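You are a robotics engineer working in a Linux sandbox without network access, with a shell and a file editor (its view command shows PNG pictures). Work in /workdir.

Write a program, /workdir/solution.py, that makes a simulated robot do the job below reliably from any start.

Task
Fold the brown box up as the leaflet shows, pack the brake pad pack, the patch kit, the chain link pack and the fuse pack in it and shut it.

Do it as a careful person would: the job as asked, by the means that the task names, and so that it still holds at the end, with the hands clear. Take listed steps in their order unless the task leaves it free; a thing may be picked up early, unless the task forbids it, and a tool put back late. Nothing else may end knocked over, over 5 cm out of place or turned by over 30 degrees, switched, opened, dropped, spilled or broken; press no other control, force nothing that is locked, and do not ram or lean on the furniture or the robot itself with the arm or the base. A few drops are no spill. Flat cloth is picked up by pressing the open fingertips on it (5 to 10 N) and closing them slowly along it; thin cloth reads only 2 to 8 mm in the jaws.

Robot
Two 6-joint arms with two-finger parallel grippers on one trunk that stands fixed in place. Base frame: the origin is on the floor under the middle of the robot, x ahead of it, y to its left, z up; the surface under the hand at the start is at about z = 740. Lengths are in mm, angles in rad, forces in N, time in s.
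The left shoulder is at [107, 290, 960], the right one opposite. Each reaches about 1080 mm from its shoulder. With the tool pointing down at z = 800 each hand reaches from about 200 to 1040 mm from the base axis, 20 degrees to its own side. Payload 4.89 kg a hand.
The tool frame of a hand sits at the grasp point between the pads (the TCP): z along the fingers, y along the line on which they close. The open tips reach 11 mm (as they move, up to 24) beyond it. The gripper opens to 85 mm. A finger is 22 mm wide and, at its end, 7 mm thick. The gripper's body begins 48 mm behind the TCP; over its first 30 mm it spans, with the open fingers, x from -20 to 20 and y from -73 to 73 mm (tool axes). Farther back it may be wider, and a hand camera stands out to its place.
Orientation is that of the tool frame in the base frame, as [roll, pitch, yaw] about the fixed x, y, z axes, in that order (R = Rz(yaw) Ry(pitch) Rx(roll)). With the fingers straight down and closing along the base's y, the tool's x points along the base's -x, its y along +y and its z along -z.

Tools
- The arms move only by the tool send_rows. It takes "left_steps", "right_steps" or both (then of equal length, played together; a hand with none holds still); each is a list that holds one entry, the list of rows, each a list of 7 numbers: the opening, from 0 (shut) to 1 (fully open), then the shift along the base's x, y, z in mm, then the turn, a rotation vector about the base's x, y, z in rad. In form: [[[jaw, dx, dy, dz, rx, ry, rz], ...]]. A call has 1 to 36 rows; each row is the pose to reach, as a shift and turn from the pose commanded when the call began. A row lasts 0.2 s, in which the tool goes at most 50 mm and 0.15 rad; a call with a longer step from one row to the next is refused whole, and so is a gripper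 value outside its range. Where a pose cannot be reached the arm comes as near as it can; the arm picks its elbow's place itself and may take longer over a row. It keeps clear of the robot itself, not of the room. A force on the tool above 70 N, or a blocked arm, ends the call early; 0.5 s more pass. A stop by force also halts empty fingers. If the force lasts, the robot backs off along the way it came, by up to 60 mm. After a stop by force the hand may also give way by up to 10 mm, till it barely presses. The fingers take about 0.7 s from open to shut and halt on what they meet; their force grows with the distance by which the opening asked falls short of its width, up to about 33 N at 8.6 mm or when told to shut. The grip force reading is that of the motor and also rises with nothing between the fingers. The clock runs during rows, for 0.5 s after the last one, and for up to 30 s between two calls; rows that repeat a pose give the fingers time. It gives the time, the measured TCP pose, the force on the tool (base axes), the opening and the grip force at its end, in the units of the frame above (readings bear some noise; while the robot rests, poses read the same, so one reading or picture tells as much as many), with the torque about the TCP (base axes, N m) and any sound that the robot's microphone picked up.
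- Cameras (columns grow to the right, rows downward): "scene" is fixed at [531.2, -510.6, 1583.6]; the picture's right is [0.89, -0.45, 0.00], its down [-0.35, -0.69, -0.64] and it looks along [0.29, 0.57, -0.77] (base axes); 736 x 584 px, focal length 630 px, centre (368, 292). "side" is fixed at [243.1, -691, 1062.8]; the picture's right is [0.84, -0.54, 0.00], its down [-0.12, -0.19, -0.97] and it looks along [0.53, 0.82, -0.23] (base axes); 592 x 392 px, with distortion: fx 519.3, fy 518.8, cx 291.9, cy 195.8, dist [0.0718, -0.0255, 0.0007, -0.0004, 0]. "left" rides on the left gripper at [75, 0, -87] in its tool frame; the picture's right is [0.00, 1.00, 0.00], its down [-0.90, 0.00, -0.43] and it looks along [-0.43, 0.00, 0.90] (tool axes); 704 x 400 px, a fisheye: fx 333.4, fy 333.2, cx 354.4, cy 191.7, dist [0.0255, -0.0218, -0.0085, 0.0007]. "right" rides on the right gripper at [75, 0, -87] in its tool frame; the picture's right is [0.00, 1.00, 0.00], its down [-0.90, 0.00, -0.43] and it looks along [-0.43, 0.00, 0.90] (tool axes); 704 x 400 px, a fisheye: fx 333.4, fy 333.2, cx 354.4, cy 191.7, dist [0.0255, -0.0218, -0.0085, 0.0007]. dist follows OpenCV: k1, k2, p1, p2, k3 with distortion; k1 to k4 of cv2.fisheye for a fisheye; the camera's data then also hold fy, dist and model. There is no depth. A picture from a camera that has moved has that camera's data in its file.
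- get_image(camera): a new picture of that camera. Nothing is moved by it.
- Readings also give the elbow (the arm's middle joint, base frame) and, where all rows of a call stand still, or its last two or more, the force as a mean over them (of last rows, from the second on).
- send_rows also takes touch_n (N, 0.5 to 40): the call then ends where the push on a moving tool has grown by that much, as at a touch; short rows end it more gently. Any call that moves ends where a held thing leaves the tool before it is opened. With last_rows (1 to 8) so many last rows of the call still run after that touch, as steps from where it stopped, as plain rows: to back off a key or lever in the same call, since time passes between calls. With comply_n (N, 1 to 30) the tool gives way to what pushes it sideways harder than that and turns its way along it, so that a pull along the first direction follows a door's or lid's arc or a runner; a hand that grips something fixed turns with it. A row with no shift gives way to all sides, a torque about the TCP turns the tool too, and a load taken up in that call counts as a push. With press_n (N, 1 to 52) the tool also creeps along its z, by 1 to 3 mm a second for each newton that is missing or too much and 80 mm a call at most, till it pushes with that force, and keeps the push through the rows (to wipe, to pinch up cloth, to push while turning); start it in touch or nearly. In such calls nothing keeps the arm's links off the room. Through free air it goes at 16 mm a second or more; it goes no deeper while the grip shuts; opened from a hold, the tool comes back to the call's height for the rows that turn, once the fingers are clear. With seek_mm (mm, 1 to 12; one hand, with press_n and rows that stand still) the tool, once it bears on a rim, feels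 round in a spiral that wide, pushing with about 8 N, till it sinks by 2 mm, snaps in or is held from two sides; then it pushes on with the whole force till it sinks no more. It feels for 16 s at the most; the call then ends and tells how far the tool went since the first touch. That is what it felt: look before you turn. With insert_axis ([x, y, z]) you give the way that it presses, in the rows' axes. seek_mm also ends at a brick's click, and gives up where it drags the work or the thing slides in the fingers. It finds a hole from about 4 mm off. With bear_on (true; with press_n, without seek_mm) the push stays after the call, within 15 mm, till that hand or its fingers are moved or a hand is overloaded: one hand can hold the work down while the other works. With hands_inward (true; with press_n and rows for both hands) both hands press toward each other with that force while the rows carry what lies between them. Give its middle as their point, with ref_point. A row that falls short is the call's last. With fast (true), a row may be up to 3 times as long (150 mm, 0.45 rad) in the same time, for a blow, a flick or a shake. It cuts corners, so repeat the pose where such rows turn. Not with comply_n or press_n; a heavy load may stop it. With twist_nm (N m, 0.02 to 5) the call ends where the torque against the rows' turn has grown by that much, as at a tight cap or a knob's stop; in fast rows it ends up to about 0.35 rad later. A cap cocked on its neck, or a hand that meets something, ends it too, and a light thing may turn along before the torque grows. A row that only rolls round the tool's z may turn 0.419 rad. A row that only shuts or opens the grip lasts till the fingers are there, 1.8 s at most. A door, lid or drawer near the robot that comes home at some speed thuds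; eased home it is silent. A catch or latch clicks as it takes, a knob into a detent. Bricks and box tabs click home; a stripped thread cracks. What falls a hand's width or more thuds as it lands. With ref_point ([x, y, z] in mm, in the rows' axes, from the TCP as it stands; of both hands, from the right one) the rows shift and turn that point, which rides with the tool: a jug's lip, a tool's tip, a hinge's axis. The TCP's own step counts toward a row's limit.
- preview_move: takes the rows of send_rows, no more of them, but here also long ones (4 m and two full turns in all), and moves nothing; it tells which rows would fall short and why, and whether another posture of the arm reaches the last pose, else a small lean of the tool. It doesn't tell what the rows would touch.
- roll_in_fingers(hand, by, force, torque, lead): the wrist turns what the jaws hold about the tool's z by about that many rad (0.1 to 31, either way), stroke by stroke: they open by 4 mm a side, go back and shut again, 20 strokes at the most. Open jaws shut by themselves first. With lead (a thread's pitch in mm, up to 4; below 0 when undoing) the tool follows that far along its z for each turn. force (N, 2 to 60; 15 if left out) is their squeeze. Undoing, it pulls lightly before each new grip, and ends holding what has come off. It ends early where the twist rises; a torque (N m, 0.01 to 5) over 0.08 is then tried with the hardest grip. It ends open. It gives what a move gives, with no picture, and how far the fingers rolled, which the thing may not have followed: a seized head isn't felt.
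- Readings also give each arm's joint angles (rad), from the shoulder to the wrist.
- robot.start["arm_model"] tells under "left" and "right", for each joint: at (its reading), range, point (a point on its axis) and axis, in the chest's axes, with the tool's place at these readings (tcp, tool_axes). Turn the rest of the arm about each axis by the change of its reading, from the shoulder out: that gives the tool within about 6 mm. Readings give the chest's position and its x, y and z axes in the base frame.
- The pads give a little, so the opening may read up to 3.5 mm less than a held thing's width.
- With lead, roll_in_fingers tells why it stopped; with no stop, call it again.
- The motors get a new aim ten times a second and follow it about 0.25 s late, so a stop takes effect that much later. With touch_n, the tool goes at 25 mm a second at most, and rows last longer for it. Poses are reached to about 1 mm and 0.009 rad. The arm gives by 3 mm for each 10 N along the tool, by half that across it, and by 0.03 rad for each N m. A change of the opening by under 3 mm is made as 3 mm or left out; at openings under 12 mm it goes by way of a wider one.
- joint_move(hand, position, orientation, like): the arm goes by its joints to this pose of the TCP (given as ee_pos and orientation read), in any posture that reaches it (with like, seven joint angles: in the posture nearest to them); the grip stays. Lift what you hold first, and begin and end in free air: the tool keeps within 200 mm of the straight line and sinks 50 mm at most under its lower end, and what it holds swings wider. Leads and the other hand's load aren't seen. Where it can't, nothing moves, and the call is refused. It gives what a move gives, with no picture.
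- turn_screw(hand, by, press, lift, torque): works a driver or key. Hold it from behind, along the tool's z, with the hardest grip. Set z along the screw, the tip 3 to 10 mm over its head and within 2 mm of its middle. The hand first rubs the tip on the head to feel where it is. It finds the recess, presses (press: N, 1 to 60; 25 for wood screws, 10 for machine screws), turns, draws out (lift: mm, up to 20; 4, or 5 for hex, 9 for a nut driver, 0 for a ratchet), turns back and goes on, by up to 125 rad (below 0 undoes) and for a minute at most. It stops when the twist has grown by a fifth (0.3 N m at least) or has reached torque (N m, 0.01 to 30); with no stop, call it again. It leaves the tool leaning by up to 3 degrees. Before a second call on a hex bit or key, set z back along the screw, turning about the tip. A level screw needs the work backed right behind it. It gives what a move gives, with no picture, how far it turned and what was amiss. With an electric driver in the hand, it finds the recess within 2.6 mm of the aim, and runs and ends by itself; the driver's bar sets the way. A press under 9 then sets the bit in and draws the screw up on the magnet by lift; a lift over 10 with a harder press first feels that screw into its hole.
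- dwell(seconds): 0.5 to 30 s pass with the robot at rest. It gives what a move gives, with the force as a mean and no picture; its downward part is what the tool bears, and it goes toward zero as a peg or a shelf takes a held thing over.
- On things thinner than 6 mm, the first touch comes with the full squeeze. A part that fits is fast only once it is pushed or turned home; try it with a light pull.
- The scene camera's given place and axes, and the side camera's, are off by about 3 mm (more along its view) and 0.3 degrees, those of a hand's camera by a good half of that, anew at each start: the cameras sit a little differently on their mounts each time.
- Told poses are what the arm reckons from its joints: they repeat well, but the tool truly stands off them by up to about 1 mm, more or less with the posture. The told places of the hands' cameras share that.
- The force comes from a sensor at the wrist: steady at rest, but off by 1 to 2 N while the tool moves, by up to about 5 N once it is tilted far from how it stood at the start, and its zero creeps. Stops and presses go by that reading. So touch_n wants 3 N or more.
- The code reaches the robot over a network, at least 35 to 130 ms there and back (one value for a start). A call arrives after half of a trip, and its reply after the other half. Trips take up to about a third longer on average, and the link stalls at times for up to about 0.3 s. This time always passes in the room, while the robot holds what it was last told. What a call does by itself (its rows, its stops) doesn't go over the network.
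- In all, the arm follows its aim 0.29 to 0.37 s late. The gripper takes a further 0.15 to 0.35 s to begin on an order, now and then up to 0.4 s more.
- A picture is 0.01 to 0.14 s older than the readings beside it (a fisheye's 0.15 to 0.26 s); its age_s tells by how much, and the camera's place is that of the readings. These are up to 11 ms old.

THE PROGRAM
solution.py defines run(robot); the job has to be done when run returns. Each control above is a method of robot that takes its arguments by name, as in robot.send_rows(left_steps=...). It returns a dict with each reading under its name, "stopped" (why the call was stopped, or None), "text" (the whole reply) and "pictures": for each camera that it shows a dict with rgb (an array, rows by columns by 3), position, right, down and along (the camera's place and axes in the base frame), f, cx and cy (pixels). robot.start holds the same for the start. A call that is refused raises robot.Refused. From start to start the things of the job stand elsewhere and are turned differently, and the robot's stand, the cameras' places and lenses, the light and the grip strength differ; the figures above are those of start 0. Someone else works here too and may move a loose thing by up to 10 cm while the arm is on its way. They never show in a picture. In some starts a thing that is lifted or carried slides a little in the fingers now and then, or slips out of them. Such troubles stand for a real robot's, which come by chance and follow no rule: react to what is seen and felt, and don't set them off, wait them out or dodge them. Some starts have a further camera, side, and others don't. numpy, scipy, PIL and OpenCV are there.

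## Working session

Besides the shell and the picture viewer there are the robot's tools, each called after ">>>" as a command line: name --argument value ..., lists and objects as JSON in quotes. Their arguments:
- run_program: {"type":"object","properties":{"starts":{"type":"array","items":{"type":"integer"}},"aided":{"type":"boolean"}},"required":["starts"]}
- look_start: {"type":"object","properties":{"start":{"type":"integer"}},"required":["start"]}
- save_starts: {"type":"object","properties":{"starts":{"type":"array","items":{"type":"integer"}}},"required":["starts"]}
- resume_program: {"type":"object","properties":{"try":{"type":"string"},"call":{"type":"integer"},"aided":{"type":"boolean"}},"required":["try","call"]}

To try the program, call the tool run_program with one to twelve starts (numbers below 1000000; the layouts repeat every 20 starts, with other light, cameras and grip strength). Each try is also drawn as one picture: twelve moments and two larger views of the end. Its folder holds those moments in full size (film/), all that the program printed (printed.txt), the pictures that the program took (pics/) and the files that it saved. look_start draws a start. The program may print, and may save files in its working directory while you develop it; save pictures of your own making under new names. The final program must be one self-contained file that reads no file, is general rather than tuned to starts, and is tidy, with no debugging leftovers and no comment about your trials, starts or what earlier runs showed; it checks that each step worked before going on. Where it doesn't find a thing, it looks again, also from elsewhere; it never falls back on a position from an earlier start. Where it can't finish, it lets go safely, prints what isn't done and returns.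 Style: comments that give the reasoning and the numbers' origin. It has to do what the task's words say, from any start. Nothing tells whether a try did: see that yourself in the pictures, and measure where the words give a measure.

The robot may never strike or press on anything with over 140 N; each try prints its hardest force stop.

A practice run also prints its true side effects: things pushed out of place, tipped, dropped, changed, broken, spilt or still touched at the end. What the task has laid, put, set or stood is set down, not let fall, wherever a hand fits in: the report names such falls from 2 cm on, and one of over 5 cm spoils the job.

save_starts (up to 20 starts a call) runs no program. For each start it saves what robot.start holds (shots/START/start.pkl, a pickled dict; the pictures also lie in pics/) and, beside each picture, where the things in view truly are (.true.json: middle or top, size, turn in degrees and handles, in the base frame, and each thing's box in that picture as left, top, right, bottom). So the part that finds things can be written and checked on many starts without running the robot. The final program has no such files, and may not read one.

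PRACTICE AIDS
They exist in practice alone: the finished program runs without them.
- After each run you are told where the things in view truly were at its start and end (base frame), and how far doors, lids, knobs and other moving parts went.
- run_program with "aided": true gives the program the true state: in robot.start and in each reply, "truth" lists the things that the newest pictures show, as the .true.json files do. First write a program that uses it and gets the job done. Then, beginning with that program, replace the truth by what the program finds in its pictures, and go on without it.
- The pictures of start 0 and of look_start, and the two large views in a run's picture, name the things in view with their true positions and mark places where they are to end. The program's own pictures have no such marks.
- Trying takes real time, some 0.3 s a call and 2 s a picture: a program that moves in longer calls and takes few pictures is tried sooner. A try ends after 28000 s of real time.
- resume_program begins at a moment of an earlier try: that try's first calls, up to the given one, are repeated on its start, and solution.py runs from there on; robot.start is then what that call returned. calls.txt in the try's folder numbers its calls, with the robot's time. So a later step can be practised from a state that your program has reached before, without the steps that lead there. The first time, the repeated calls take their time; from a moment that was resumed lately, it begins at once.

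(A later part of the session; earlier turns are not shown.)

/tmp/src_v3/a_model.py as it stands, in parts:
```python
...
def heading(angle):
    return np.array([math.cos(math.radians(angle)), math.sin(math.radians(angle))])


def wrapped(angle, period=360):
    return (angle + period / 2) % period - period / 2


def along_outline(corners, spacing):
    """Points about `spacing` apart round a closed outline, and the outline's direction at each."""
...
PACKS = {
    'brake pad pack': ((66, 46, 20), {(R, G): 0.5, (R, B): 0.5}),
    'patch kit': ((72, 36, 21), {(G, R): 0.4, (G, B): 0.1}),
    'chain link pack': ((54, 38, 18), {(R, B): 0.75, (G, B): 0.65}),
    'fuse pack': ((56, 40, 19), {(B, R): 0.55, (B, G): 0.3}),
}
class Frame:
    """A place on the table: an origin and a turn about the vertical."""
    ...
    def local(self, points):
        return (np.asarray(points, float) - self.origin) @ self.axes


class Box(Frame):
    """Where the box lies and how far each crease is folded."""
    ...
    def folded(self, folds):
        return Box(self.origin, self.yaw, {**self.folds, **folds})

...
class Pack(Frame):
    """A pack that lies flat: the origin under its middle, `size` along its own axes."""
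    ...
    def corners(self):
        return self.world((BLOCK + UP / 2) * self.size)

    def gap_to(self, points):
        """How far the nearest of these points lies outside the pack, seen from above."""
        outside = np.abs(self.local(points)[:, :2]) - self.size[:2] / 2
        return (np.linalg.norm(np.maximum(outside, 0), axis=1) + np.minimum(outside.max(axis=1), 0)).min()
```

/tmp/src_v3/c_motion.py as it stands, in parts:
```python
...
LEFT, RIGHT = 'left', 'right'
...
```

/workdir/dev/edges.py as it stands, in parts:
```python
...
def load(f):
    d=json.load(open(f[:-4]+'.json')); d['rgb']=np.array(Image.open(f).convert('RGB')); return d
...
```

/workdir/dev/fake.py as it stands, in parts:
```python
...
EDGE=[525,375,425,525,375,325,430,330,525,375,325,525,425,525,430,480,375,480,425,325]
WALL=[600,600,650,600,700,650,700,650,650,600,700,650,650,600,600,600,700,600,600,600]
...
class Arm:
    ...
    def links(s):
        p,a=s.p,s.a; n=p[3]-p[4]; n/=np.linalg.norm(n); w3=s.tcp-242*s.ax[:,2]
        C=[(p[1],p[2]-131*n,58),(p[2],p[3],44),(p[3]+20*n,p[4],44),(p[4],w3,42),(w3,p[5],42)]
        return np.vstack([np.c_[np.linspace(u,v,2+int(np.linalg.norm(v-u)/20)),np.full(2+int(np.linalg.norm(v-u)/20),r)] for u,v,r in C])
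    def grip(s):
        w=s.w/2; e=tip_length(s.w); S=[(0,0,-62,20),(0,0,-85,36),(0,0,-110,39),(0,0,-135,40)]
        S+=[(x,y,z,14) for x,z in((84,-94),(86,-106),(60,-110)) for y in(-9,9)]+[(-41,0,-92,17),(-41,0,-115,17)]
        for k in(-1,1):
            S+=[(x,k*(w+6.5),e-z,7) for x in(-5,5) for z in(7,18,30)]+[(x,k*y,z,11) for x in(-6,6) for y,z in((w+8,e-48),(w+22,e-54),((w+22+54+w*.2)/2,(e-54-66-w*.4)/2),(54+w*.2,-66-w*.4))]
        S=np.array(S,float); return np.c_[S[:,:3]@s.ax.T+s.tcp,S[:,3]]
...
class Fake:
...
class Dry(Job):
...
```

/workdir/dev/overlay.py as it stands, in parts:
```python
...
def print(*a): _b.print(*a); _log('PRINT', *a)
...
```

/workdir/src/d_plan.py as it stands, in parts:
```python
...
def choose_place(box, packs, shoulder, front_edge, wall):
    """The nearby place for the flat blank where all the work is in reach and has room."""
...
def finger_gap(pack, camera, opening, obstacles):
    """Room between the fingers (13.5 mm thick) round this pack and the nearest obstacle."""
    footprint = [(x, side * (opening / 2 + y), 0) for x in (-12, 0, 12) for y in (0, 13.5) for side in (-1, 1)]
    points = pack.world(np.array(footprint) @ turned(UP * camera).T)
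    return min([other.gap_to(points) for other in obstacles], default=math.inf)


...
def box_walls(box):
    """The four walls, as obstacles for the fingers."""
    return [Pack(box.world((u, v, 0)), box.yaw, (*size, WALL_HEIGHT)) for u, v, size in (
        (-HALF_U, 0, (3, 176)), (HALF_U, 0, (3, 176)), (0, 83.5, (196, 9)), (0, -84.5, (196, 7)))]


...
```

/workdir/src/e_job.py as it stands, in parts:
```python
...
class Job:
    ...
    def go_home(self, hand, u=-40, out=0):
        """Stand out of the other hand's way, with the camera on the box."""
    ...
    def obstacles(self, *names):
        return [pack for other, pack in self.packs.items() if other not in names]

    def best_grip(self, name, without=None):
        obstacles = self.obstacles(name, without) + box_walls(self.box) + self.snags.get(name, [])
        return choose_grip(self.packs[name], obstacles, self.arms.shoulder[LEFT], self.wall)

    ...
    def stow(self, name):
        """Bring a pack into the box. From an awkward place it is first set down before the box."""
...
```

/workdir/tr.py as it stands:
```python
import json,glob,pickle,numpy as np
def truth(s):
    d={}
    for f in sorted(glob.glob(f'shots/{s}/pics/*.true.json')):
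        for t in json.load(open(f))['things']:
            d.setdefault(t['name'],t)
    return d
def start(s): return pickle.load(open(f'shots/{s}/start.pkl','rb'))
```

```bash
cd /workdir && cat > dev/mover.py <<'EOF'
"""dry run of the packing with one pack moved at random: python3 dev/mover.py N"""
import sys,pickle; sys.path[:0]=['.','dev']; N=int(sys.argv[1]) if sys.argv[1:] else 0; sys.argv=sys.argv[:1]
import fake; from fake import *
LEAF=pickle.load(open('/tmp/leaf.pkl','rb')); LEAF[7]=(787,-12,-105); LEAF[12]=(979,20,-99); LEAF[4]=(900,60,-85)
TR={n:truth(n) for n in range(20)}
def board_gap(F,S):
    p=F.local(S[:,:3]); e=np.array([0,134,265.])/297; q=p-(0,-96.5,0); t=np.clip(q@e,0,297); x=np.clip(p[:,0],-210,210)
    return (np.linalg.norm(q-t[:,None]*e-np.c_[x,0*x,0*x],axis=1)-S[:,3]).min()
def one(seed):
    r=np.random.default_rng(seed); n=seed%20; T=TR[n]; b=T['brown box']; B0=Box((*b['centre'][:2],740),wrapped(b['yaw']+180))
    F=Fake(n); F.pics=0; j=F.job=Dry(F); j.packs={k:Pack((*T[k]['centre'][:2],740),T[k]['yaw'],PACKS[k][0]) for k in PACKS}
    j.wall=WALL[n]-4; j.place=pl=choose_place(B0,j.packs.values(),j.arms.shoulder,EDGE[n]+4,j.wall)
    j.box=Box(pl.origin+(12,0,0),pl.yaw).folded({'back wall':40}); LF=Frame((*LEAF[n][:2],740),LEAF[n][2]); foot=Pack(LF.origin,LF.yaw,(420,193,265)); body=Pack(j.box.origin,j.box.yaw,(196,176,50))
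    k=list(PACKS)[r.integers(4)]; moved='none'
    if seed>=20:
        for _ in range(300):
            p=Pack(j.packs[k].origin+np.r_[heading(r.uniform(0,360))*r.uniform(40,100),0],j.packs[k].yaw+r.uniform(-20,20),PACKS[k][0]); rim=along_outline(p.corners()[:4],4)[0]
            if all(o.gap_to(rim)>8 for o in j.obstacles(k)+[foot,body]) and rim[:,0].min()>EDGE[n]+5 and rim[:,1].max()<WALL[n]-27: j.packs[k]=p; moved='%s to %s %.0f'%(k[:5],p.origin[:2].round(),p.yaw); break
    F.tag='x'; j.go_home(RIGHT); j.go_home(LEFT); F.log={}
    note=F.note
    def note2(key,v):
        note(key,v)
        if key=='wall': L=F.arm['left']; note('leaf',board_gap(LF,np.vstack([L.grip(),L.links()])))
    F.note=note2; picks=[]
    pick=j.pick
    def pick2(name):
        g=j.best_grip(name); p=j.packs[name]; cam=round(math.degrees(math.atan2(g.axes[1,0],g.axes[0,0])))
        note('room',finger_gap(p,cam,g.width+12,j.obstacles(name)+box_walls(j.box))); picks.append(name); return pick(name)
    j.pick=pick2
    for name in PACKS:
        try: j.stow(name)
        except Trouble as t: F.log['x']['trouble']=(-1,str(t)); break
    F.log['x']['picks']=(-len(picks),'')
    return 'n=%d %s'%(n,moved),F.log['x']
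if __name__=='__main__':
    from multiprocessing import Pool
    res=Pool(2).map(one,range(N))
    for k,lim in {'trouble':0,'room':0,'ik':-2,'wall':0,'leaf':5,'low':80,'lim':2,'picks':-7}.items():
        vals=sorted((log[k][0],s) for s,(_,log) in enumerate(res) if k in log and log[k][0]<lim)
        print(k,len(vals),'of',N,'; unmoved:',[(s,round(v)) for v,s in vals if s<20])
        for v,s in vals[:8]: print('    ',s,round(v,1),res[s][0],res[s][1][k][1] if k=='trouble' else res[s][1][k][1][:1])
EOF
time python3 dev/mover.py 620
```

```text
trouble 0 of 620 ; unmoved: []
room 0 of 620 ; unmoved: []
ik 3 of 620 ; unmoved: []
     143 -267.1 n=3 fuse  to [1015.  406.] 79 [[264, 290, -48]]
     168 -243.9 n=8 patch to [1025.  493.] 72 [[270, 335, 17]]
     323 -226.6 n=3 fuse  to [1005.  473.] 77 [[233, 328, 30]]
wall 0 of 620 ; unmoved: []
leaf 29 of 620 ; unmoved: [(5, -7)]
     143 -9.2 n=3 fuse  to [1015.  406.] 79 [[322, 289, 53]]
     145 -6.9 n=5 chain to [488. 458.] -34 [[251, 240, 30]]
     545 -6.9 n=5 patch to [683. 407.] -158 [[251, 240, 30]]
     305 -6.9 n=5 patch to [608. 332.] -137 [[251, 240, 30]]
     205 -6.9 n=5 chain to [511. 455.] -34 [[251, 240, 30]]
     265 -6.9 n=5 chain to [517. 319.] -40 [[251, 240, 30]]
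     465 -6.9 n=5 patch to [673. 466.] -142 [[251, 240, 30]]
     365 -6.9 n=5 brake to [402. 327.] -96 [[251, 240, 30]]
low 3 of 620 ; unmoved: []
     143 -105.9 n=3 fuse  to [1015.  406.] 79 [[206, 301, -171]]
     168 -44.2 n=8 patch to [1025.  493.] 72 [[244, 343, -113]]
     323 -26.7 n=3 fuse  to [1005.  473.] 77 [[164, 322, -91]]
lim 0 of 620 ; unmoved: []
picks 0 of 620 ; unmoved: []
real	2m52.165s
user	5m40.737s
sys	0m0.603s
```

```bash
cd /workdir && ./mk final && cp solution.py /tmp/final_v4.py && cp -r src /tmp/src_v4 && awk 'length>120' solution.py | wc -l && wc -l solution.py && sed -n 1,330p solution.py
```

```text
0
1521 solution.py
"""Fold a mailer box up from its flat blank, pack four packs in it and shut it.

The blank is light and slides under 0.3 N, so one hand pins it to the table while the other folds.
The hand cameras measure the box anew after every pinning and check every fold.

Lengths are in mm, angles in degrees, forces in N. The box's frame has its origin on the table under
the middle of the box's floor: u points to the far side wall, v to the front wall (the left hand's
end, with the lid at the right hand's end) and z up.
"""
import math
import re
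from collections import namedtuple

import cv2
import numpy as np
from scipy.optimize import least_squares
from scipy.spatial.transform import Rotation

UP = np.array([0.0, 0.0, 1.0])


class Trouble(Exception):
    """A step did not go as expected."""


def require(condition, complaint):
    if not condition:
        raise Trouble(complaint)


def turned(rotation_vector):
    """Rotation matrix for a rotation vector given in degrees."""
    return cv2.Rodrigues(np.radians(np.asarray(rotation_vector, float)))[0]


def heading(angle):
    return np.array([math.cos(math.radians(angle)), math.sin(math.radians(angle))])


def wrapped(angle, period=360):
    return (angle + period / 2) % period - period / 2


def along_outline(corners, spacing):
    """Points about `spacing` apart round a closed outline, and the outline's direction at each."""
    points, directions = [], []
    for a, b in zip(corners, np.roll(corners, -1, axis=0)):
        length = np.linalg.norm(b - a)
        count = max(1, round(length / spacing))
        points += [a + (b - a) * (i + 0.5) / count for i in range(count)]
        directions += [(b - a) / length] * count
    return np.array(points), np.array(directions)


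# ------------------------------------------------------------------------------------------------
# The things. Their sizes were measured on pictures of them.
# ------------------------------------------------------------------------------------------------

CARD = 3.0          # thickness; the creases lie at half of it
WALL_HEIGHT = 51.0
HALF_U, HALF_V = 96.5, 86.5     # the floor, from its middle to the creases

# A panel turns up about the crease through `hinge`; flat, it extends `length` from there along `out`.
Panel = namedtuple('Panel', 'parent hinge out length outline')


def cut_blank():
    """The blank's panels, parents first, with their outlines as they lie flat."""
    panels = {}

    def add(name, parent, hinge, out, outline):
        hinge, out, outline = (np.array(x, float) for x in (hinge, out, outline))
        panels[name] = Panel(parent, hinge, out, ((outline - hinge) @ out).max(), outline)

    def mirrored(half):
        return half + [(-u, v) for u, v in reversed(half)]

    add('floor', None, (0, 0), (0, 1), mirrored([(HALF_U, -HALF_V), (HALF_U, HALF_V)]))
    add('front wall', 'floor', (0, HALF_V), (0, 1), mirrored([(HALF_U, HALF_V), (HALF_U, 136)]))
    add('wall top', 'front wall', (0, 136), (0, 1), mirrored([(93.5, 136), (93.5, 142)]))
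    add('inner wall', 'wall top', (0, 142), (0, 1), mirrored([(93.5, 142), (90.5, 190)]))
    add('back wall', 'floor', (0, -HALF_V), (0, -1), mirrored([(HALF_U, -HALF_V), (HALF_U, -135.7)]))
    add('lid', 'back wall', (0, -135.7), (0, -1), mirrored([(92, -135.7), (92, -298.7)]))
    add('flap', 'lid', (0, -298.7), (0, -1), mirrored([(87, -298.7), (76, -339)]))
    for which, sign in (('near', -1), ('far', 1)):
        def sided(outline):
            return [(sign * u, v) for u, v in outline]

        side = f'{which} side'
        add(side, 'floor', (sign * HALF_U, 0), (sign, 0),
            sided([(HALF_U, -83.3), (145.5, -83.3), (145.5, 83.3), (HALF_U, 83.3)]))
        add(f'{which} back ear', side, (sign * 121, -83.3), (0, -1),
            sided([(99.2, -83.3), (143.5, -83.3), (143.5, -122), (134, -138.7), (99.2, -138.7)]))
        add(f'{which} front ear', side, (sign * 121, 83.3), (0, 1),
            sided([(99.2, 83.3), (143.5, 83.3), (143.5, 123), (134, 142), (99.2, 142)]))
        add(f'{which} wing', 'lid', (sign * 92, -230), (sign, 0),
            sided([(92, -142), (104, -145.3), (115, -154), (133, -186), (133, -275.5), (92, -291.5)]))
    return panels


PANELS = cut_blank()
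RIMS = {name: along_outline(panel.outline, 6) for name, panel in PANELS.items()}

# Length, width and height, and the colour as the least log ratios of one channel to another.
R, G, B = range(3)
PACKS = {
    'brake pad pack': ((66, 46, 20), {(R, G): 0.5, (R, B): 0.5}),
    'patch kit': ((72, 36, 21), {(G, R): 0.4, (G, B): 0.1}),
    'chain link pack': ((54, 38, 18), {(R, B): 0.75, (G, B): 0.65}),
    'fuse pack': ((56, 40, 19), {(B, R): 0.55, (B, G): 0.3}),
}


class Frame:
    """A place on the table: an origin and a turn about the vertical."""

    def __init__(self, origin, yaw):
        self.origin, self.yaw = np.array(origin, float), yaw
        self.axes = turned(UP * yaw)

    def world(self, points):
        return np.asarray(points, float) @ self.axes.T + self.origin

    def local(self, points):
        return (np.asarray(points, float) - self.origin) @ self.axes


class Box(Frame):
    """Where the box lies and how far each crease is folded."""

    def __init__(self, origin, yaw, folds=()):
        super().__init__(origin, yaw)
        self.folds = {**dict.fromkeys(PANELS, 0.0), **dict(folds)}

    def folded(self, folds):
        return Box(self.origin, self.yaw, {**self.folds, **folds})

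    def placements(self):
        """For each panel the turn and shift that take it from the flat blank into the base frame."""
        placed = {None: (self.axes, self.origin + UP * CARD / 2)}
        for name, panel in PANELS.items():
            axes, shift = placed[panel.parent]
            fold = turned(np.array([panel.out[1], -panel.out[0], 0]) * self.folds[name])
            hinge = np.append(panel.hinge, 0)
            placed[name] = (axes @ fold, shift + axes @ (hinge - fold @ hinge))
        del placed[None]
        return placed

    def rims(self):
        """Points round all panels at mid thickness, with the rim's direction and the panel's normal."""
        parts = [(RIMS[name][0] @ axes[:, :2].T + shift, RIMS[name][1] @ axes[:, :2].T,
                  np.tile(axes[:, 2], (len(RIMS[name][0]), 1)))
                 for name, (axes, shift) in self.placements().items()]
        return [np.concatenate(part) for part in zip(*parts)]


BLOCK = np.array([(x, y, z) for z in (-0.5, 0.5) for x, y in ((-0.5, -0.5), (0.5, -0.5), (0.5, 0.5), (-0.5, 0.5))])

# A pack that has fallen and stands on edge, leans on a wall or lies on another.
Fallen = namedtuple('Fallen', 'centre axes size')


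class Pack(Frame):
    """A pack that lies flat: the origin under its middle, `size` along its own axes."""

    def __init__(self, origin, yaw, size):
        super().__init__(origin, yaw)
        self.size = np.array(size, float)

    def corners(self):
        return self.world((BLOCK + UP / 2) * self.size)

    def gap_to(self, points):
        """How far the nearest of these points lies outside the pack, seen from above."""
        outside = np.abs(self.local(points)[:, :2]) - self.size[:2] / 2
        return (np.linalg.norm(np.maximum(outside, 0), axis=1) + np.minimum(outside.max(axis=1), 0)).min()


# ------------------------------------------------------------------------------------------------
# Seeing
# ------------------------------------------------------------------------------------------------

DARK = 38               # below this brightness lie the black fingers and the lens's rim
MOUNT_SPREAD = np.array([2, 2, 3, 0.2, 0.2, 0.2])   # how far a hand camera may sit off its told place


def log_colour(picture):
    """The logarithm makes colour ratios independent of shadows; the 6 keeps black from being noise."""
    return np.log(cv2.GaussianBlur(picture['rgb'].astype(np.float32), (0, 0), 0.7) + 6)


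def read(image, pixels, outside=0.0):
    """Sample an image at a 2-d array of pixel positions."""
    pixels = (pixels - 0.5).astype(np.float32)
    return cv2.remap(image, pixels[..., 0], pixels[..., 1], cv2.INTER_LINEAR, borderValue=outside)


class Camera:
    """What is learnt about one hand camera: its colour cast and how it sits on its mount."""

    def __init__(self, picture):
        # The commonest near-grey colour of a picture of the table is the table's own.
        colour = log_colour(picture)
        lit = colour[colour.mean(axis=2) > math.log(1.5 * DARK)]
        warmth = lit[:, R] - lit[:, B]
        counts, bins = np.histogram(warmth, np.arange(-0.36, 0.25, 0.03))
        grey = np.median(lit[np.abs(warmth - bins[counts.argmax()] - 0.015) < 0.03], axis=0)
        self.cast = grey - grey.mean()
        self.mount = np.zeros(6)    # a shift and a turn, in the camera's own axes


class View:
    """One picture of a hand's fisheye camera."""

    def __init__(self, picture, camera):
        self.picture, self.camera = picture, camera
        self.position = np.array(picture['position'], float)
        self.axes = np.array([picture['right'], picture['down'], picture['along']], float)
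        self.colour = log_colour(picture) - camera.cast
        self.light = self.colour.mean(axis=2)
        self.lit = (self.light > math.log(DARK + 6)).astype(np.float32)
        # In light and shadow alike the card has redness 0.18 and yellowness 0.28, the table 0 and 0, and the
        # floor 0.13 and 0.06. That makes this 1 on card and near 0 on both; the packs have far more colour.
        redness, yellowness = self.colour[..., R] - self.colour[..., G], self.colour[..., G] - self.colour[..., B]
        self.card = (np.clip((yellowness - 0.3 * redness) / 0.23, 0, 1)
                     * (redness > -0.1) * (redness + yellowness < 0.96)).astype(np.float32)

    def project(self, points, mount=None):
        mount = self.camera.mount if mount is None else mount
        seen = ((points - self.position) @ self.axes.T - mount[:3]) @ turned(mount[3:])
        radius = np.hypot(seen[..., 0], seen[..., 1]) + 1e-9
        angle = np.arctan2(radius, seen[..., 2])
        # The lens's polynomial holds within the picture, which ends at 1.1 rad.
        bent = angle * np.polyval([*self.picture['dist'][::-1], 1], np.minimum(angle, 1.2) ** 2)
        return (seen[..., :2] * (bent / radius)[..., None] * (self.picture['f'], self.picture['fy'])
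                + (self.picture['cx'], self.picture['cy']))

    def normals(self, points, directions):
        """In the picture, the unit vectors across lines that pass through the points."""
        across = (self.project(points + directions) - self.project(points))[:, ::-1] * (1, -1)
        return across / (np.linalg.norm(across, axis=1, keepdims=True) + 1e-9)

    def on_level(self, pixels, z):
        """The points at height z that these pixels show (the lens taken as ideal: a first guess)."""
        bent = (np.asarray(pixels, float) - (self.picture['cx'], self.picture['cy'])) / self.picture['f']
        angle = np.linalg.norm(bent, axis=-1, keepdims=True) + 1e-9
        rays = np.concatenate([bent / angle * np.sin(angle), np.cos(angle)], axis=-1) @ self.axes
        return self.position + rays * (z - self.position[2]) / np.minimum(rays[..., 2:], -0.1)

    def silhouette(self, box):
        mask = np.zeros(self.card.shape, np.float32)
        for name, (axes, shift) in box.placements().items():
            outline = self.project(RIMS[name][0] @ axes[:, :2].T + shift) - 0.5
            cv2.fillPoly(mask, [np.round(outline * 8).astype(np.int32)], 1, shift=3)
        # The closing covers the slits between the panels.
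        return cv2.morphologyEx(mask, cv2.MORPH_CLOSE, np.ones((5, 5), np.uint8))


def table_grid(centre, half_size, cell):
    """Points on the level of `centre`, x along the first index and y along the second."""
    offsets = np.arange(-half_size, half_size + cell / 2, cell)
    x, y = np.meshgrid(offsets, offsets, indexing='ij')
    return np.stack([x, y, 0 * x], axis=-1) + centre


def spot_box(views, guess, shift, turn):
    """Coarse search within `shift` and `turn` of a guess: card inside the outline, none round it."""
    cell, size = 5, 400     # the blank reaches 350 from the box's origin
    turns = np.arange(-turn, turn + 1, 3)
    scores = 0
    for view in views:
        pixels = view.project(table_grid(guess.origin, size + shift, cell))
        seen = read((view.card - 0.5) * view.lit, pixels)
        # The box as it would cover the table from this camera.
        shape = np.zeros((2 * size // cell + 1,) * 2, np.float32)
        for name, (axes, offset) in guess.placements().items():
            corners = PANELS[name].outline @ axes[:, :2].T + offset - view.position
            corners *= (guess.origin[2] - view.position[2]) / np.minimum(corners[:, 2:], -20)
            cells = (corners + view.position - guess.origin + size)[:, 1::-1] / cell
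            cv2.fillPoly(shape, [np.round(cells * 8).astype(np.int32)], 1, shift=3)
        template = 3 * shape - 2 * cv2.dilate(shape, np.ones((9, 9), np.uint8))
        middle = (size / cell, size / cell)
        scores = scores + np.array([cv2.matchTemplate(
            seen, cv2.warpAffine(template, cv2.getRotationMatrix2D(middle, float(angle), 1), shape.shape),
            cv2.TM_CCORR) for angle in turns])
    k, i, j = np.unravel_index(scores.argmax(), scores.shape)
    return Box(guess.origin + (i * cell - shift, j * cell - shift, 0), wrapped(guess.yaw + turns[k]), guess.folds)


# The rim points `index` on the panel faces `face` were seen at `pixels`, with these outward normals.
Marks = namedtuple('Marks', 'index face pixels normals expected')


def find_marks(view, box, search):
    """Where the card gives way to the table, within `search` pixels of the box's expected outline."""
    points, directions, faces = box.rims()
    pixels, normals = view.project(points), view.normals(points, directions)
    probes = pixels[:, None] + normals[:, None] * np.array([-3, 3, -7, 7])[:, None]
    covered = read(view.silhouette(box), probes, outside=0.5)
    outward = np.where(covered[:, 0] > covered[:, 1], 1, -1)
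    on_outline = ((np.abs(covered[:, 0] - covered[:, 1]) > 0.9) & (covered[:, 2:].min(axis=1) == 0)
                  & (read(view.lit, probes).min(axis=1) > 0.5))
    index = np.flatnonzero(on_outline)
    if not len(index):
        return Marks(index, np.zeros(0), np.zeros((0, 2)), np.zeros((0, 2)), 0)
    normals = normals[index] * outward[index, None]
    # Of the card's two faces, the outline follows the one that lies farther out in the picture.
    half = (view.project(points[index] + faces[index] * CARD / 2) - pixels[index])
    face = np.sign((half * normals).sum(axis=1))
    pixels = pixels[index] + half * face[:, None]

    offsets = np.arange(-search - 3, search + 3.1, 0.5)
    line = pixels[:, None] + normals[:, None] * offsets[:, None]
    card, lit = read(view.card, line, outside=0.5), read(view.lit, line)
    # A crossing of the half level counts if there is card 3 px inside it and bare table 3 px outside.
    before, after = card[:, 6:-7], card[:, 7:-6]
    crossing = ((before >= 0.5) & (after < 0.5) & (card[:, :-13] > 0.7) & (card[:, 13:] < 0.3)
                & (lit[:, 13:] > 0.9))
    found = offsets[6:-7] + 0.5 * (before - 0.5) / np.maximum(before - after, 1e-6)
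    nearest = np.where(crossing, np.abs(found), np.inf).argmin(axis=1)
    rows = np.flatnonzero(crossing.any(axis=1))
    pixels = pixels[rows] + normals[rows] * found[rows, nearest[rows], None]
    return Marks(index[rows], face[rows], pixels, normals[rows], len(index))


# `spread` is the uncertainty of the box's place, `share` the part of the outline found where expected.
Fit = namedtuple('Fit', 'box mounts matched share spread')


def fit_box(views, guess, loose, level=False, cameras=()):
```

```bash
cd /workdir && sed -n 330,700p solution.py
```

```text
def fit_box(views, guess, loose, level=False, cameras=()):
    """Fit the box's outline to the pictures.

    loose: the folds to fit, each with how far it may be off the guess.
    level: also fit the table's height.
    cameras: also fit how these sit on their mounts.
    """
    spreads = np.concatenate([[50, 50, 30 if level else 1e-3, 20], list(loose.values()),
                              *[MOUNT_SPREAD] * len(cameras)])

    def unpack(scaled):
        x = scaled * spreads
        folds = {name: guess.folds[name] + change for name, change in zip(loose, x[4:])}
        mounts = dict(zip(cameras, x[4 + len(loose):].reshape(-1, 6)))
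        return Box(guess.origin + x[:3], guess.yaw + x[3], {**guess.folds, **folds}), mounts

    def misses(scaled):
        box, mounts = unpack(scaled)
        points, _, faces = box.rims()
        return np.concatenate([
            ((view.project(points[m.index] + faces[m.index] * m.face[:, None] * CARD / 2,
                           mounts.get(view.camera)) - m.pixels) * m.normals).sum(axis=1)
            for view, m in zip(views, marks)])

    scaled = np.zeros(len(spreads))
    for search in (14, 8, 4, 3):
        marks = [find_marks(view, unpack(scaled)[0], search) for view in views]
        miss = misses(scaled)
        slopes = np.array([(misses(scaled + 1e-4 * unit) - miss) / 1e-4 for unit in np.eye(len(scaled))]).T
        change = np.zeros(len(scaled))
        for _ in range(6):
            # Cauchy weights mute stray marks. Neighbouring marks share their errors, so four count as one.
            weights = 0.25 / (1 + ((miss + slopes @ change) / (search / 4)) ** 2)
            information = slopes.T @ (slopes * weights[:, None]) + np.eye(len(scaled))
            change = -np.linalg.solve(information, slopes.T @ (weights * miss) + scaled)
        scaled = scaled + change
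    matched = int((np.abs(misses(scaled)) < 1.5).sum())
    x, y, _, yaw = np.sqrt(np.diag(np.linalg.inv(information)))[:4] * spreads[:4]
    return Fit(*unpack(scaled), matched, matched / max(1, sum(m.expected for m in marks)),
               max(x, y, math.radians(yaw) * HALF_U))


def pack_patches(view, name, level):
    """The patches of a pack's colour and roughly its size: where each lies at that level, and its rim's pixels."""
    (length, width, height), ratios = PACKS[name]
    mask = np.all([view.colour[..., a] - view.colour[..., b] > least for (a, b), least in ratios.items()], axis=0)
    # The print cuts a pack's colour into pieces, which the closing joins again; specks go first.
    mask = cv2.morphologyEx(cv2.medianBlur(mask.astype(np.uint8), 3), cv2.MORPH_CLOSE, np.ones((7, 7), np.uint8))
    for contour in cv2.findContours(mask, cv2.RETR_EXTERNAL, cv2.CHAIN_APPROX_SIMPLE)[0]:
        hull = cv2.convexHull(contour)
        middle = view.on_level(hull[:, 0].mean(axis=0), level + height / 2)
        area = cv2.contourArea(hull) * (np.linalg.norm(middle - view.position) / view.picture['f']) ** 2
        if 0.25 < area / (length * width) < 3:
            rim = hull[:, 0] + 0.5
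            yield middle, np.concatenate([np.linspace(a, b, 1 + int(np.linalg.norm(b - a) / 3), endpoint=False)
                                          for a, b in zip(rim, np.roll(rim, -1, axis=0))])


def beyond_outline(view, corners, rim):
    """How far (px) each rim pixel lies outside the outline of the block with these corners."""
    corners = view.project(corners)
    corners = corners[cv2.convexHull(corners.astype(np.float32), returnPoints=False)[:, 0]]
    normals = (np.roll(corners, -1, axis=0) - corners)[:, ::-1] * (1, -1)
    normals /= np.linalg.norm(normals, axis=1, keepdims=True) + 1e-9
    return (rim @ normals.T - (corners * normals).sum(axis=1)).max(axis=1)


def fit_block(misses, starts):
    """The best fit from any of these starts, and its mean miss. The blur may take up to 2 px off a patch."""
    free = [np.inf] * len(starts[0])
    fits = [least_squares(lambda x: misses(x[:-1]) + x[-1], (*start, 1), loss='soft_l1', max_nfev=30,
                          bounds=(-np.array(free + [1]), free + [2])) for start in starts]
    best = min(fits, key=lambda fit: fit.cost)
    return best.x[:-1], np.abs(best.fun).mean()


def find_pack(view, name, level, plausible):
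    """The pack lying flat at that level, and how badly (px) it fits the picture; (None, inf) if it is unseen.

    plausible: tells for a place whether the pack may be there, as other things share its colour.
    """
    def pack(x):
        return Pack((x[0], x[1], level), x[2], PACKS[name][0])

    best = None, math.inf
    for middle, rim in pack_patches(view, name, level):
        if plausible(middle):
            x, error = fit_block(lambda x: beyond_outline(view, pack(x).corners(), rim),
                                 [(*middle[:2], yaw) for yaw in (0, 45, 90, 135)])
            if error < best[1]:
                best = pack(x), error
    return best


def find_fallen_pack(views, name, near):
    """The pack in any attitude, which takes views from several places; (None, inf) if it is unseen."""
    def pack(x):
        return Fallen(x[:3], turned(UP * x[3]) @ turned((0, x[4], 0)) @ turned((x[5], 0, 0)), np.array(PACKS[name][0]))

    def misses(x):
        centre, axes, size = pack(x)
        return np.concatenate([beyond_outline(view, centre + (BLOCK * size) @ axes.T, rim) for view, rim in rims])

    rims = [(view, rim) for view in views for middle, rim in pack_patches(view, name, near[2])
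            if math.dist(middle[:2], near[:2]) < 50]
    if len(rims) < 2:
        return None, math.inf
    x, error = fit_block(misses, [(*near + 25 * UP, yaw, pitch, roll) for yaw in (0, 45, 90, 135)
                                  for pitch in (-35, 35) for roll in (0, 60, 120)])
    return pack(x), error


def find_table_edge(views, axis, positions, span, level):
    """Which of `positions` on this base axis has the longest straight drop in brightness over `span`.

    The positions run outward. Beyond the table's front edge lies the dark floor, beyond its left edge
    the shaded gap to the wall. Shadows and things make only short or slanting steps.
    """
    outward, across = np.meshgrid(positions, span, indexing='ij')
    grid = np.stack([outward, across][::1 if axis == 0 else -1] + [0 * across + level], axis=-1)
    drops = []
    for view in views:
        pixels = view.project(grid)
        light, card = read(view.light, pixels, outside=np.nan), read(view.card, pixels)
        on_table = (read(view.lit, pixels) > 0.9) & (card < 0.4)
        drops.append(np.where(on_table[:-4], np.nan_to_num(np.clip(light[:-4] - light[4:], -0.12, 0.12)), 0))
    score = np.hstack(drops).mean(axis=1)
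    return positions[score.argmax() + 2], score.max()


def score_folds(view, candidates, crease):
    """How well each of these boxes, which differ in the angle of one panel's crease, agrees with the picture.

    Two things count alike: card must show wherever a panel covers the table, and the brightness must
    change along the panels' cut edges, which also tells where they stand before other card.
    """
    names = ['lid', 'flap'] if crease == 'back wall' else [crease]   # the back wall hides under the lid
    covers = np.array([view.silhouette(box) > 0 for box in candidates])
    disputed = covers.any(axis=0) & ~covers.all(axis=0)
    evidence = ((view.card - 0.5) * view.lit)[disputed]
    scores = covers[:, disputed] @ evidence / max(disputed.sum(), 1500)
    # The dark cut edge itself is thin; only wide dark areas are fingers.
    fingers = cv2.dilate(cv2.morphologyEx(1 - view.lit, cv2.MORPH_OPEN, np.ones((9, 9))), np.ones((9, 9)))
    for number, box in enumerate(candidates):
        placed, contrasts = box.placements(), []
        for name in names:
            (axes, shift), (points, directions), panel = placed[name], RIMS[name], PANELS[name]
            cut = (points - panel.hinge) @ panel.out > 1
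            points, directions = points[cut] @ axes[:, :2].T + shift, directions[cut] @ axes[:, :2].T
            pixels, normals = view.project(points), view.normals(points, directions)
            line = pixels[:, None] + normals[:, None] * np.array([-4, -1.5, 0, 1.5, 4])[:, None]
            # An edge with no card on either side is a shadow's.
            contrast = np.minimum(np.ptp(read(view.light, line), axis=1) / 0.4, 1) * read(view.card, line).max(axis=1)
            contrasts += [np.where(read(fingers, line, outside=1).max(axis=1) > 0, 0.3, contrast)]
        scores[number] += np.concatenate(contrasts).mean()
    return scores


# ------------------------------------------------------------------------------------------------
# Moving
# ------------------------------------------------------------------------------------------------

LEFT, RIGHT = 'left', 'right'
OTHER = {LEFT: RIGHT, RIGHT: LEFT}
OPEN = 85.0
FINGER_HALF_WIDTH = 11.0

# The TCP's place, the tool's axes as columns, and the opening.
Pose = namedtuple('Pose', 'position axes opening')


def tip_length(opening):
    """How far the fingertips reach beyond the TCP: their 57.5 mm links swing it from 11 (open) to 24."""
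    return 11 + math.sqrt(57.5 ** 2 - (37 - (85.4 - opening) / 2) ** 2) - 44


def tool_axes(camera, lean=(0, 0)):
    """A tool that points down with its camera toward the heading `camera`, then leans its body along x and y."""
    x = np.append(heading(camera), 0)
    return turned((-lean[1], lean[0], 0)) @ np.column_stack([x, np.cross(-UP, x), -UP])


def tip_pose(frame, point, axes, opening=0.0, offset=(0, 0)):
    """The pose that puts the fingertips' middle (or the point `offset` from it, in tool axes) at `point`."""
    axes = frame.axes @ axes
    return Pose(frame.world(point) - axes @ (*offset, tip_length(opening)), axes, opening)


def raised(pose, height):
    return pose._replace(position=pose.position + UP * height)


def carried(pose, start, end):
    """Where a pose gets to if it goes along with a frame."""
    return Pose(end.world(start.local(pose.position)), end.axes @ start.axes.T @ pose.axes, pose.opening)


def rotation_between(a, b):
    return Rotation.from_matrix(b @ a.T).as_rotvec()


class Arms:
    """Moves the hands along absolute poses."""

    def __init__(self, robot):
        self.robot, self.reply, self.clicks = robot, robot.start, 0
        self.shoulder = {hand: np.array(robot.start['arm_model'][hand]['point'][0][:2]) for hand in OTHER}
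        self.aim = {hand: self.measured(hand) for hand in OTHER}

    def measured(self, hand):
        return Pose(np.array(self.reply[f'{hand}_ee_pos'], float),
                    Rotation.from_euler('xyz', self.reply[f'{hand}_orientation']).as_matrix(),
                    float(np.clip(self.reply[f'{hand}_opening'], 0, OPEN)))

    def tip(self, hand, offset=(0, 0)):
        pose = self.measured(hand)
        return pose.position + pose.axes @ (*offset, tip_length(pose.opening))

    def force(self, hand):
        return np.array(self.reply[f'{hand}_force'], float)

    def settle(self, hand):
        """Count the next rows from where the hand truly is, which takes out the arm's standing error."""
        self.aim[hand] = self.measured(hand)._replace(opening=self.aim[hand].opening)

    def wait(self, seconds):
        self.reply = self.robot.dwell(seconds=seconds)

    def send(self, rows, **options):
        """One call with a list of poses for each hand that moves; returns why it was stopped, if it was."""
        self.reply = self.robot.send_rows(**options, **{f'{hand}_steps': [[
            [float(x) for x in (min(1, pose.opening / OPEN), *(pose.position - self.aim[hand].position),
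                                *rotation_between(self.aim[hand].axes, pose.axes))]
            for pose in poses]] for hand, poses in rows.items()})
        self.clicks += self.reply['text'].count('click')
        for hand, poses in rows.items():
            self.aim[hand] = poses[-1]
            if self.reply['stopped'] or 'press_n' in options or 'out of reach' in self.reply['text']:
                self.settle(hand)
        return self.reply['stopped']

    def move(self, hand, poses, step=40, turn=0.13, **options):
        """Go through `poses` by rows of at most `step` mm and `turn` rad; True if a touch ended it."""
        rows, last = [], self.aim[hand]
        for pose in poses:
            shift, swing = pose.position - last.position, rotation_between(last.axes, pose.axes)
            count = max(1, math.ceil(max(np.linalg.norm(shift) / step, np.linalg.norm(swing) / turn)))
            rows += [Pose(last.position + shift * i / count, turned(np.degrees(swing) * i / count) @ last.axes,
                          pose.opening) for i in range(1, count + 1)]
            last = pose
        for start in range(0, len(rows), 36):
            batch = rows[start:start + 36]
            stopped = self.send({hand: batch}, **options)
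            if not stopped:
                continue
            if 'left the tool' in stopped:
                # Card that slides off a finger ends a call as a lost load does: the rest is still to do.
                # Whoever carries something checks the opening afterwards.
                row = re.search(r'row (\d+)', stopped)
                rest = rows[start + min(int(row.group(1)) if row else 1, len(batch) - 1):]
                return len(rest) < len(rows) and self.move(hand, rest, step, turn, **options)
            require('touch_n' in options and 'as was asked' in stopped, f'the {hand} hand was stopped: {stopped}')
            return True
        return False

    def stay(self, hand, rows, opening=None, **options):
        """Keep the pose for some rows, for the fingers to open or shut or for a press to build up."""
        aim = self.aim[hand]
        self.move(hand, [aim if opening is None else aim._replace(opening=opening)] * rows, **options)

    def rise(self, hand, height):
        """Go straight up, at least far enough to undo a press, which leaves the aim up to 8 mm too deep."""
        self.move(hand, [raised(self.aim[hand], max(20, height - self.tip(hand)[2]))])
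        self.settle(hand)

    def travel(self, hand, goal, height):
        """Go to `goal` with the fingertips at `height` or above on the way."""
        def lifted(pose):
            return raised(pose, max(0, height - (pose.position + pose.axes[:, 2] * tip_length(pose.opening))[2]))

        def bearing(pose):
            """The camera's heading, counted from the way to the shoulder; the wrist ends 175 from there."""
            home = self.shoulder[hand] - pose.position[:2]
            return wrapped(math.degrees(math.atan2(*pose.axes[1::-1, 0]) - math.atan2(*home[::-1])))

        start, end = lifted(self.aim[hand]), lifted(goal)
        way = [start, end, goal]
        if abs(bearing(start) - bearing(end)) > 150:
            middle = (start.position + end.position) / 2
            home = math.degrees(math.atan2(*(self.shoulder[hand] - middle[:2])[::-1]))
            # Halfway round it has half the lean, which keeps the wrist between its two places.
            lean = turned(np.degrees(np.cross(-UP, start.axes[:, 2] + end.axes[:, 2]) / 2))
            way.insert(1, Pose(middle, lean @ tool_axes(home + (bearing(start) + bearing(end)) / 2), goal.opening))
        self.move(hand, way + [goal])
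        require(np.linalg.norm(self.measured(hand).position - goal.position) < 6, f'the {hand} hand fell short')
        self.settle(hand)


# ------------------------------------------------------------------------------------------------
# Planning
# ------------------------------------------------------------------------------------------------

TABLE = Frame((0, 0, 740), 0)   # the table's height until a fingertip has felt it
WRIST = 242.0                   # from the TCP back to the wrist's middle (arm model)
REACH = 885.0                   # of the wrist from the shoulder's axis; the stretched arm has 919
NEAREST = 325.0                 # the same with the hand on the table; at 275 the arm would meet the trunk


def forearm_side(wrist, shoulder):
    """How far left (y) the left forearm comes for these wrist places (x, y); a wall stands on that side.

    By the arm model the forearm's end lies 127 mm left of the wrist and 100 mm back along the arm,
    and its housing adds 65 mm.
    """
    offset = wrist - shoulder
    distance = np.maximum(np.linalg.norm(offset, axis=-1), 127)
    slant = np.arctan2(offset[..., 1], offset[..., 0]) + np.arcsin(127 / distance)
    return wrist[..., 1] + 127 * np.cos(slant) - 100 * np.sin(slant) + 65


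def choose_place(box, packs, shoulder, front_edge, wall):
    """The nearby place for the flat blank where all the work is in reach and has room."""
    shift_x, shift_y, yaw = (a.ravel() for a in np.meshgrid(
        np.arange(-240, 41, 10), np.arange(-80, 121, 10), box.yaw + np.arange(-40, 41, 4)))
    origin = box.origin[:2] + np.column_stack([shift_x, shift_y])
    cos, sin = np.cos(np.radians(yaw)), np.sin(np.radians(yaw))
    axes = np.moveaxis(np.array([[cos, -sin], [sin, cos]]), -1, 0)

    def placed(points):
        return origin[:, None] + np.array(points) @ axes.transpose(0, 2, 1)

    def excess(values):
        return np.maximum(values, 0).max(axis=1)

    # Where the wrists stand farthest out, in the box's frame. The right one's last place is at the end of
    # hauling the lid up; it is put farther out by the reach that its height takes (arm model).
    wrists = {LEFT: placed([(165, 15), (135, 125), (45, -130), (0, 300)]),
              RIGHT: placed([(135, -125), (152, -230), (62, 20), (-40, 168)])}
    cost = sum(10 * excess(np.linalg.norm(wrists[hand] - shoulder[hand], axis=-1) - REACH) for hand in wrists)
    cost += 10 * excess(forearm_side(wrists[LEFT], shoulder[LEFT]) + 25 - wall)
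    # At the near wing the right hand comes nearest to the trunk, and its elbow is then close to its limit.
    cost += 10 * excess(NEAREST - np.linalg.norm(placed([(-152, -230)]) - shoulder[RIGHT], axis=-1))
    # The floor and the lid are pressed on, so they must lie on the table; the panels round them may overhang.
    cost += 10 * excess(front_edge + 25 - placed([(-HALF_U, 136), (-HALF_U, -310)])[..., 0])
    # Only the strip that the blank covers now is known to be free. The leaflet may stand right behind
    # it and the fingers work up to 30 mm beyond the far edge, so that edge should come 45 mm nearer.
    far = (placed([(145, 135), (145, -125), (133, -275)]) - box.origin[:2]) @ box.axes[:2, 0] - (145, 145, 133)
    cost += 10 * excess(far) + excess(far + 45)
    cost += 2 * excess((box.origin[:2] - placed([(0, -339)])) @ box.axes[:2, 1] - 339)
    # The packs stay clear of the blank and of the finger that lifts its front end.
    for pack in packs:
        rim = (along_outline(pack.corners()[:4, :2], 15)[0] - origin[:, None]) @ axes
        for half_width, end in ((146, 142), (94, 193), (15, 222)):
            cost += 5 * excess(12 - np.maximum(np.abs(rim[..., 0]) - half_width, rim[..., 1] - end))
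    # The arms have most room between them when the box's near side faces the robot. By the arm model the
    # wrists stay 30 mm apart within 12 degrees of the best turn, which grows as the box lies farther left.
    cost += 8 * np.maximum(np.abs(yaw - (0.07 * origin[:, 1] - 6)) - 12, 0)
    cost += 1.5 * np.abs(yaw - 5) + 0.1 * np.hypot(shift_x, shift_y)
    best = cost.argmin()
    return Frame((*origin[best], box.origin[2]), yaw[best])


# The hand's axes in the pack's frame, the width between the pads, and how awkward that grip is.
Grip = namedtuple('Grip', 'axes width direct cost')
GRIP_PLAY = 6       # between each open pad and the pack
GRIP_HEIGHT = 7     # of the fingertips over the pack's underside
EXTRA_TRIP = 30     # the cost of setting a pack down on the way; a degree of lean costs 1, a mm too little room 20


def finger_gap(pack, camera, opening, obstacles):
    """Room between the fingers (13.5 mm thick) round this pack and the nearest obstacle."""
```

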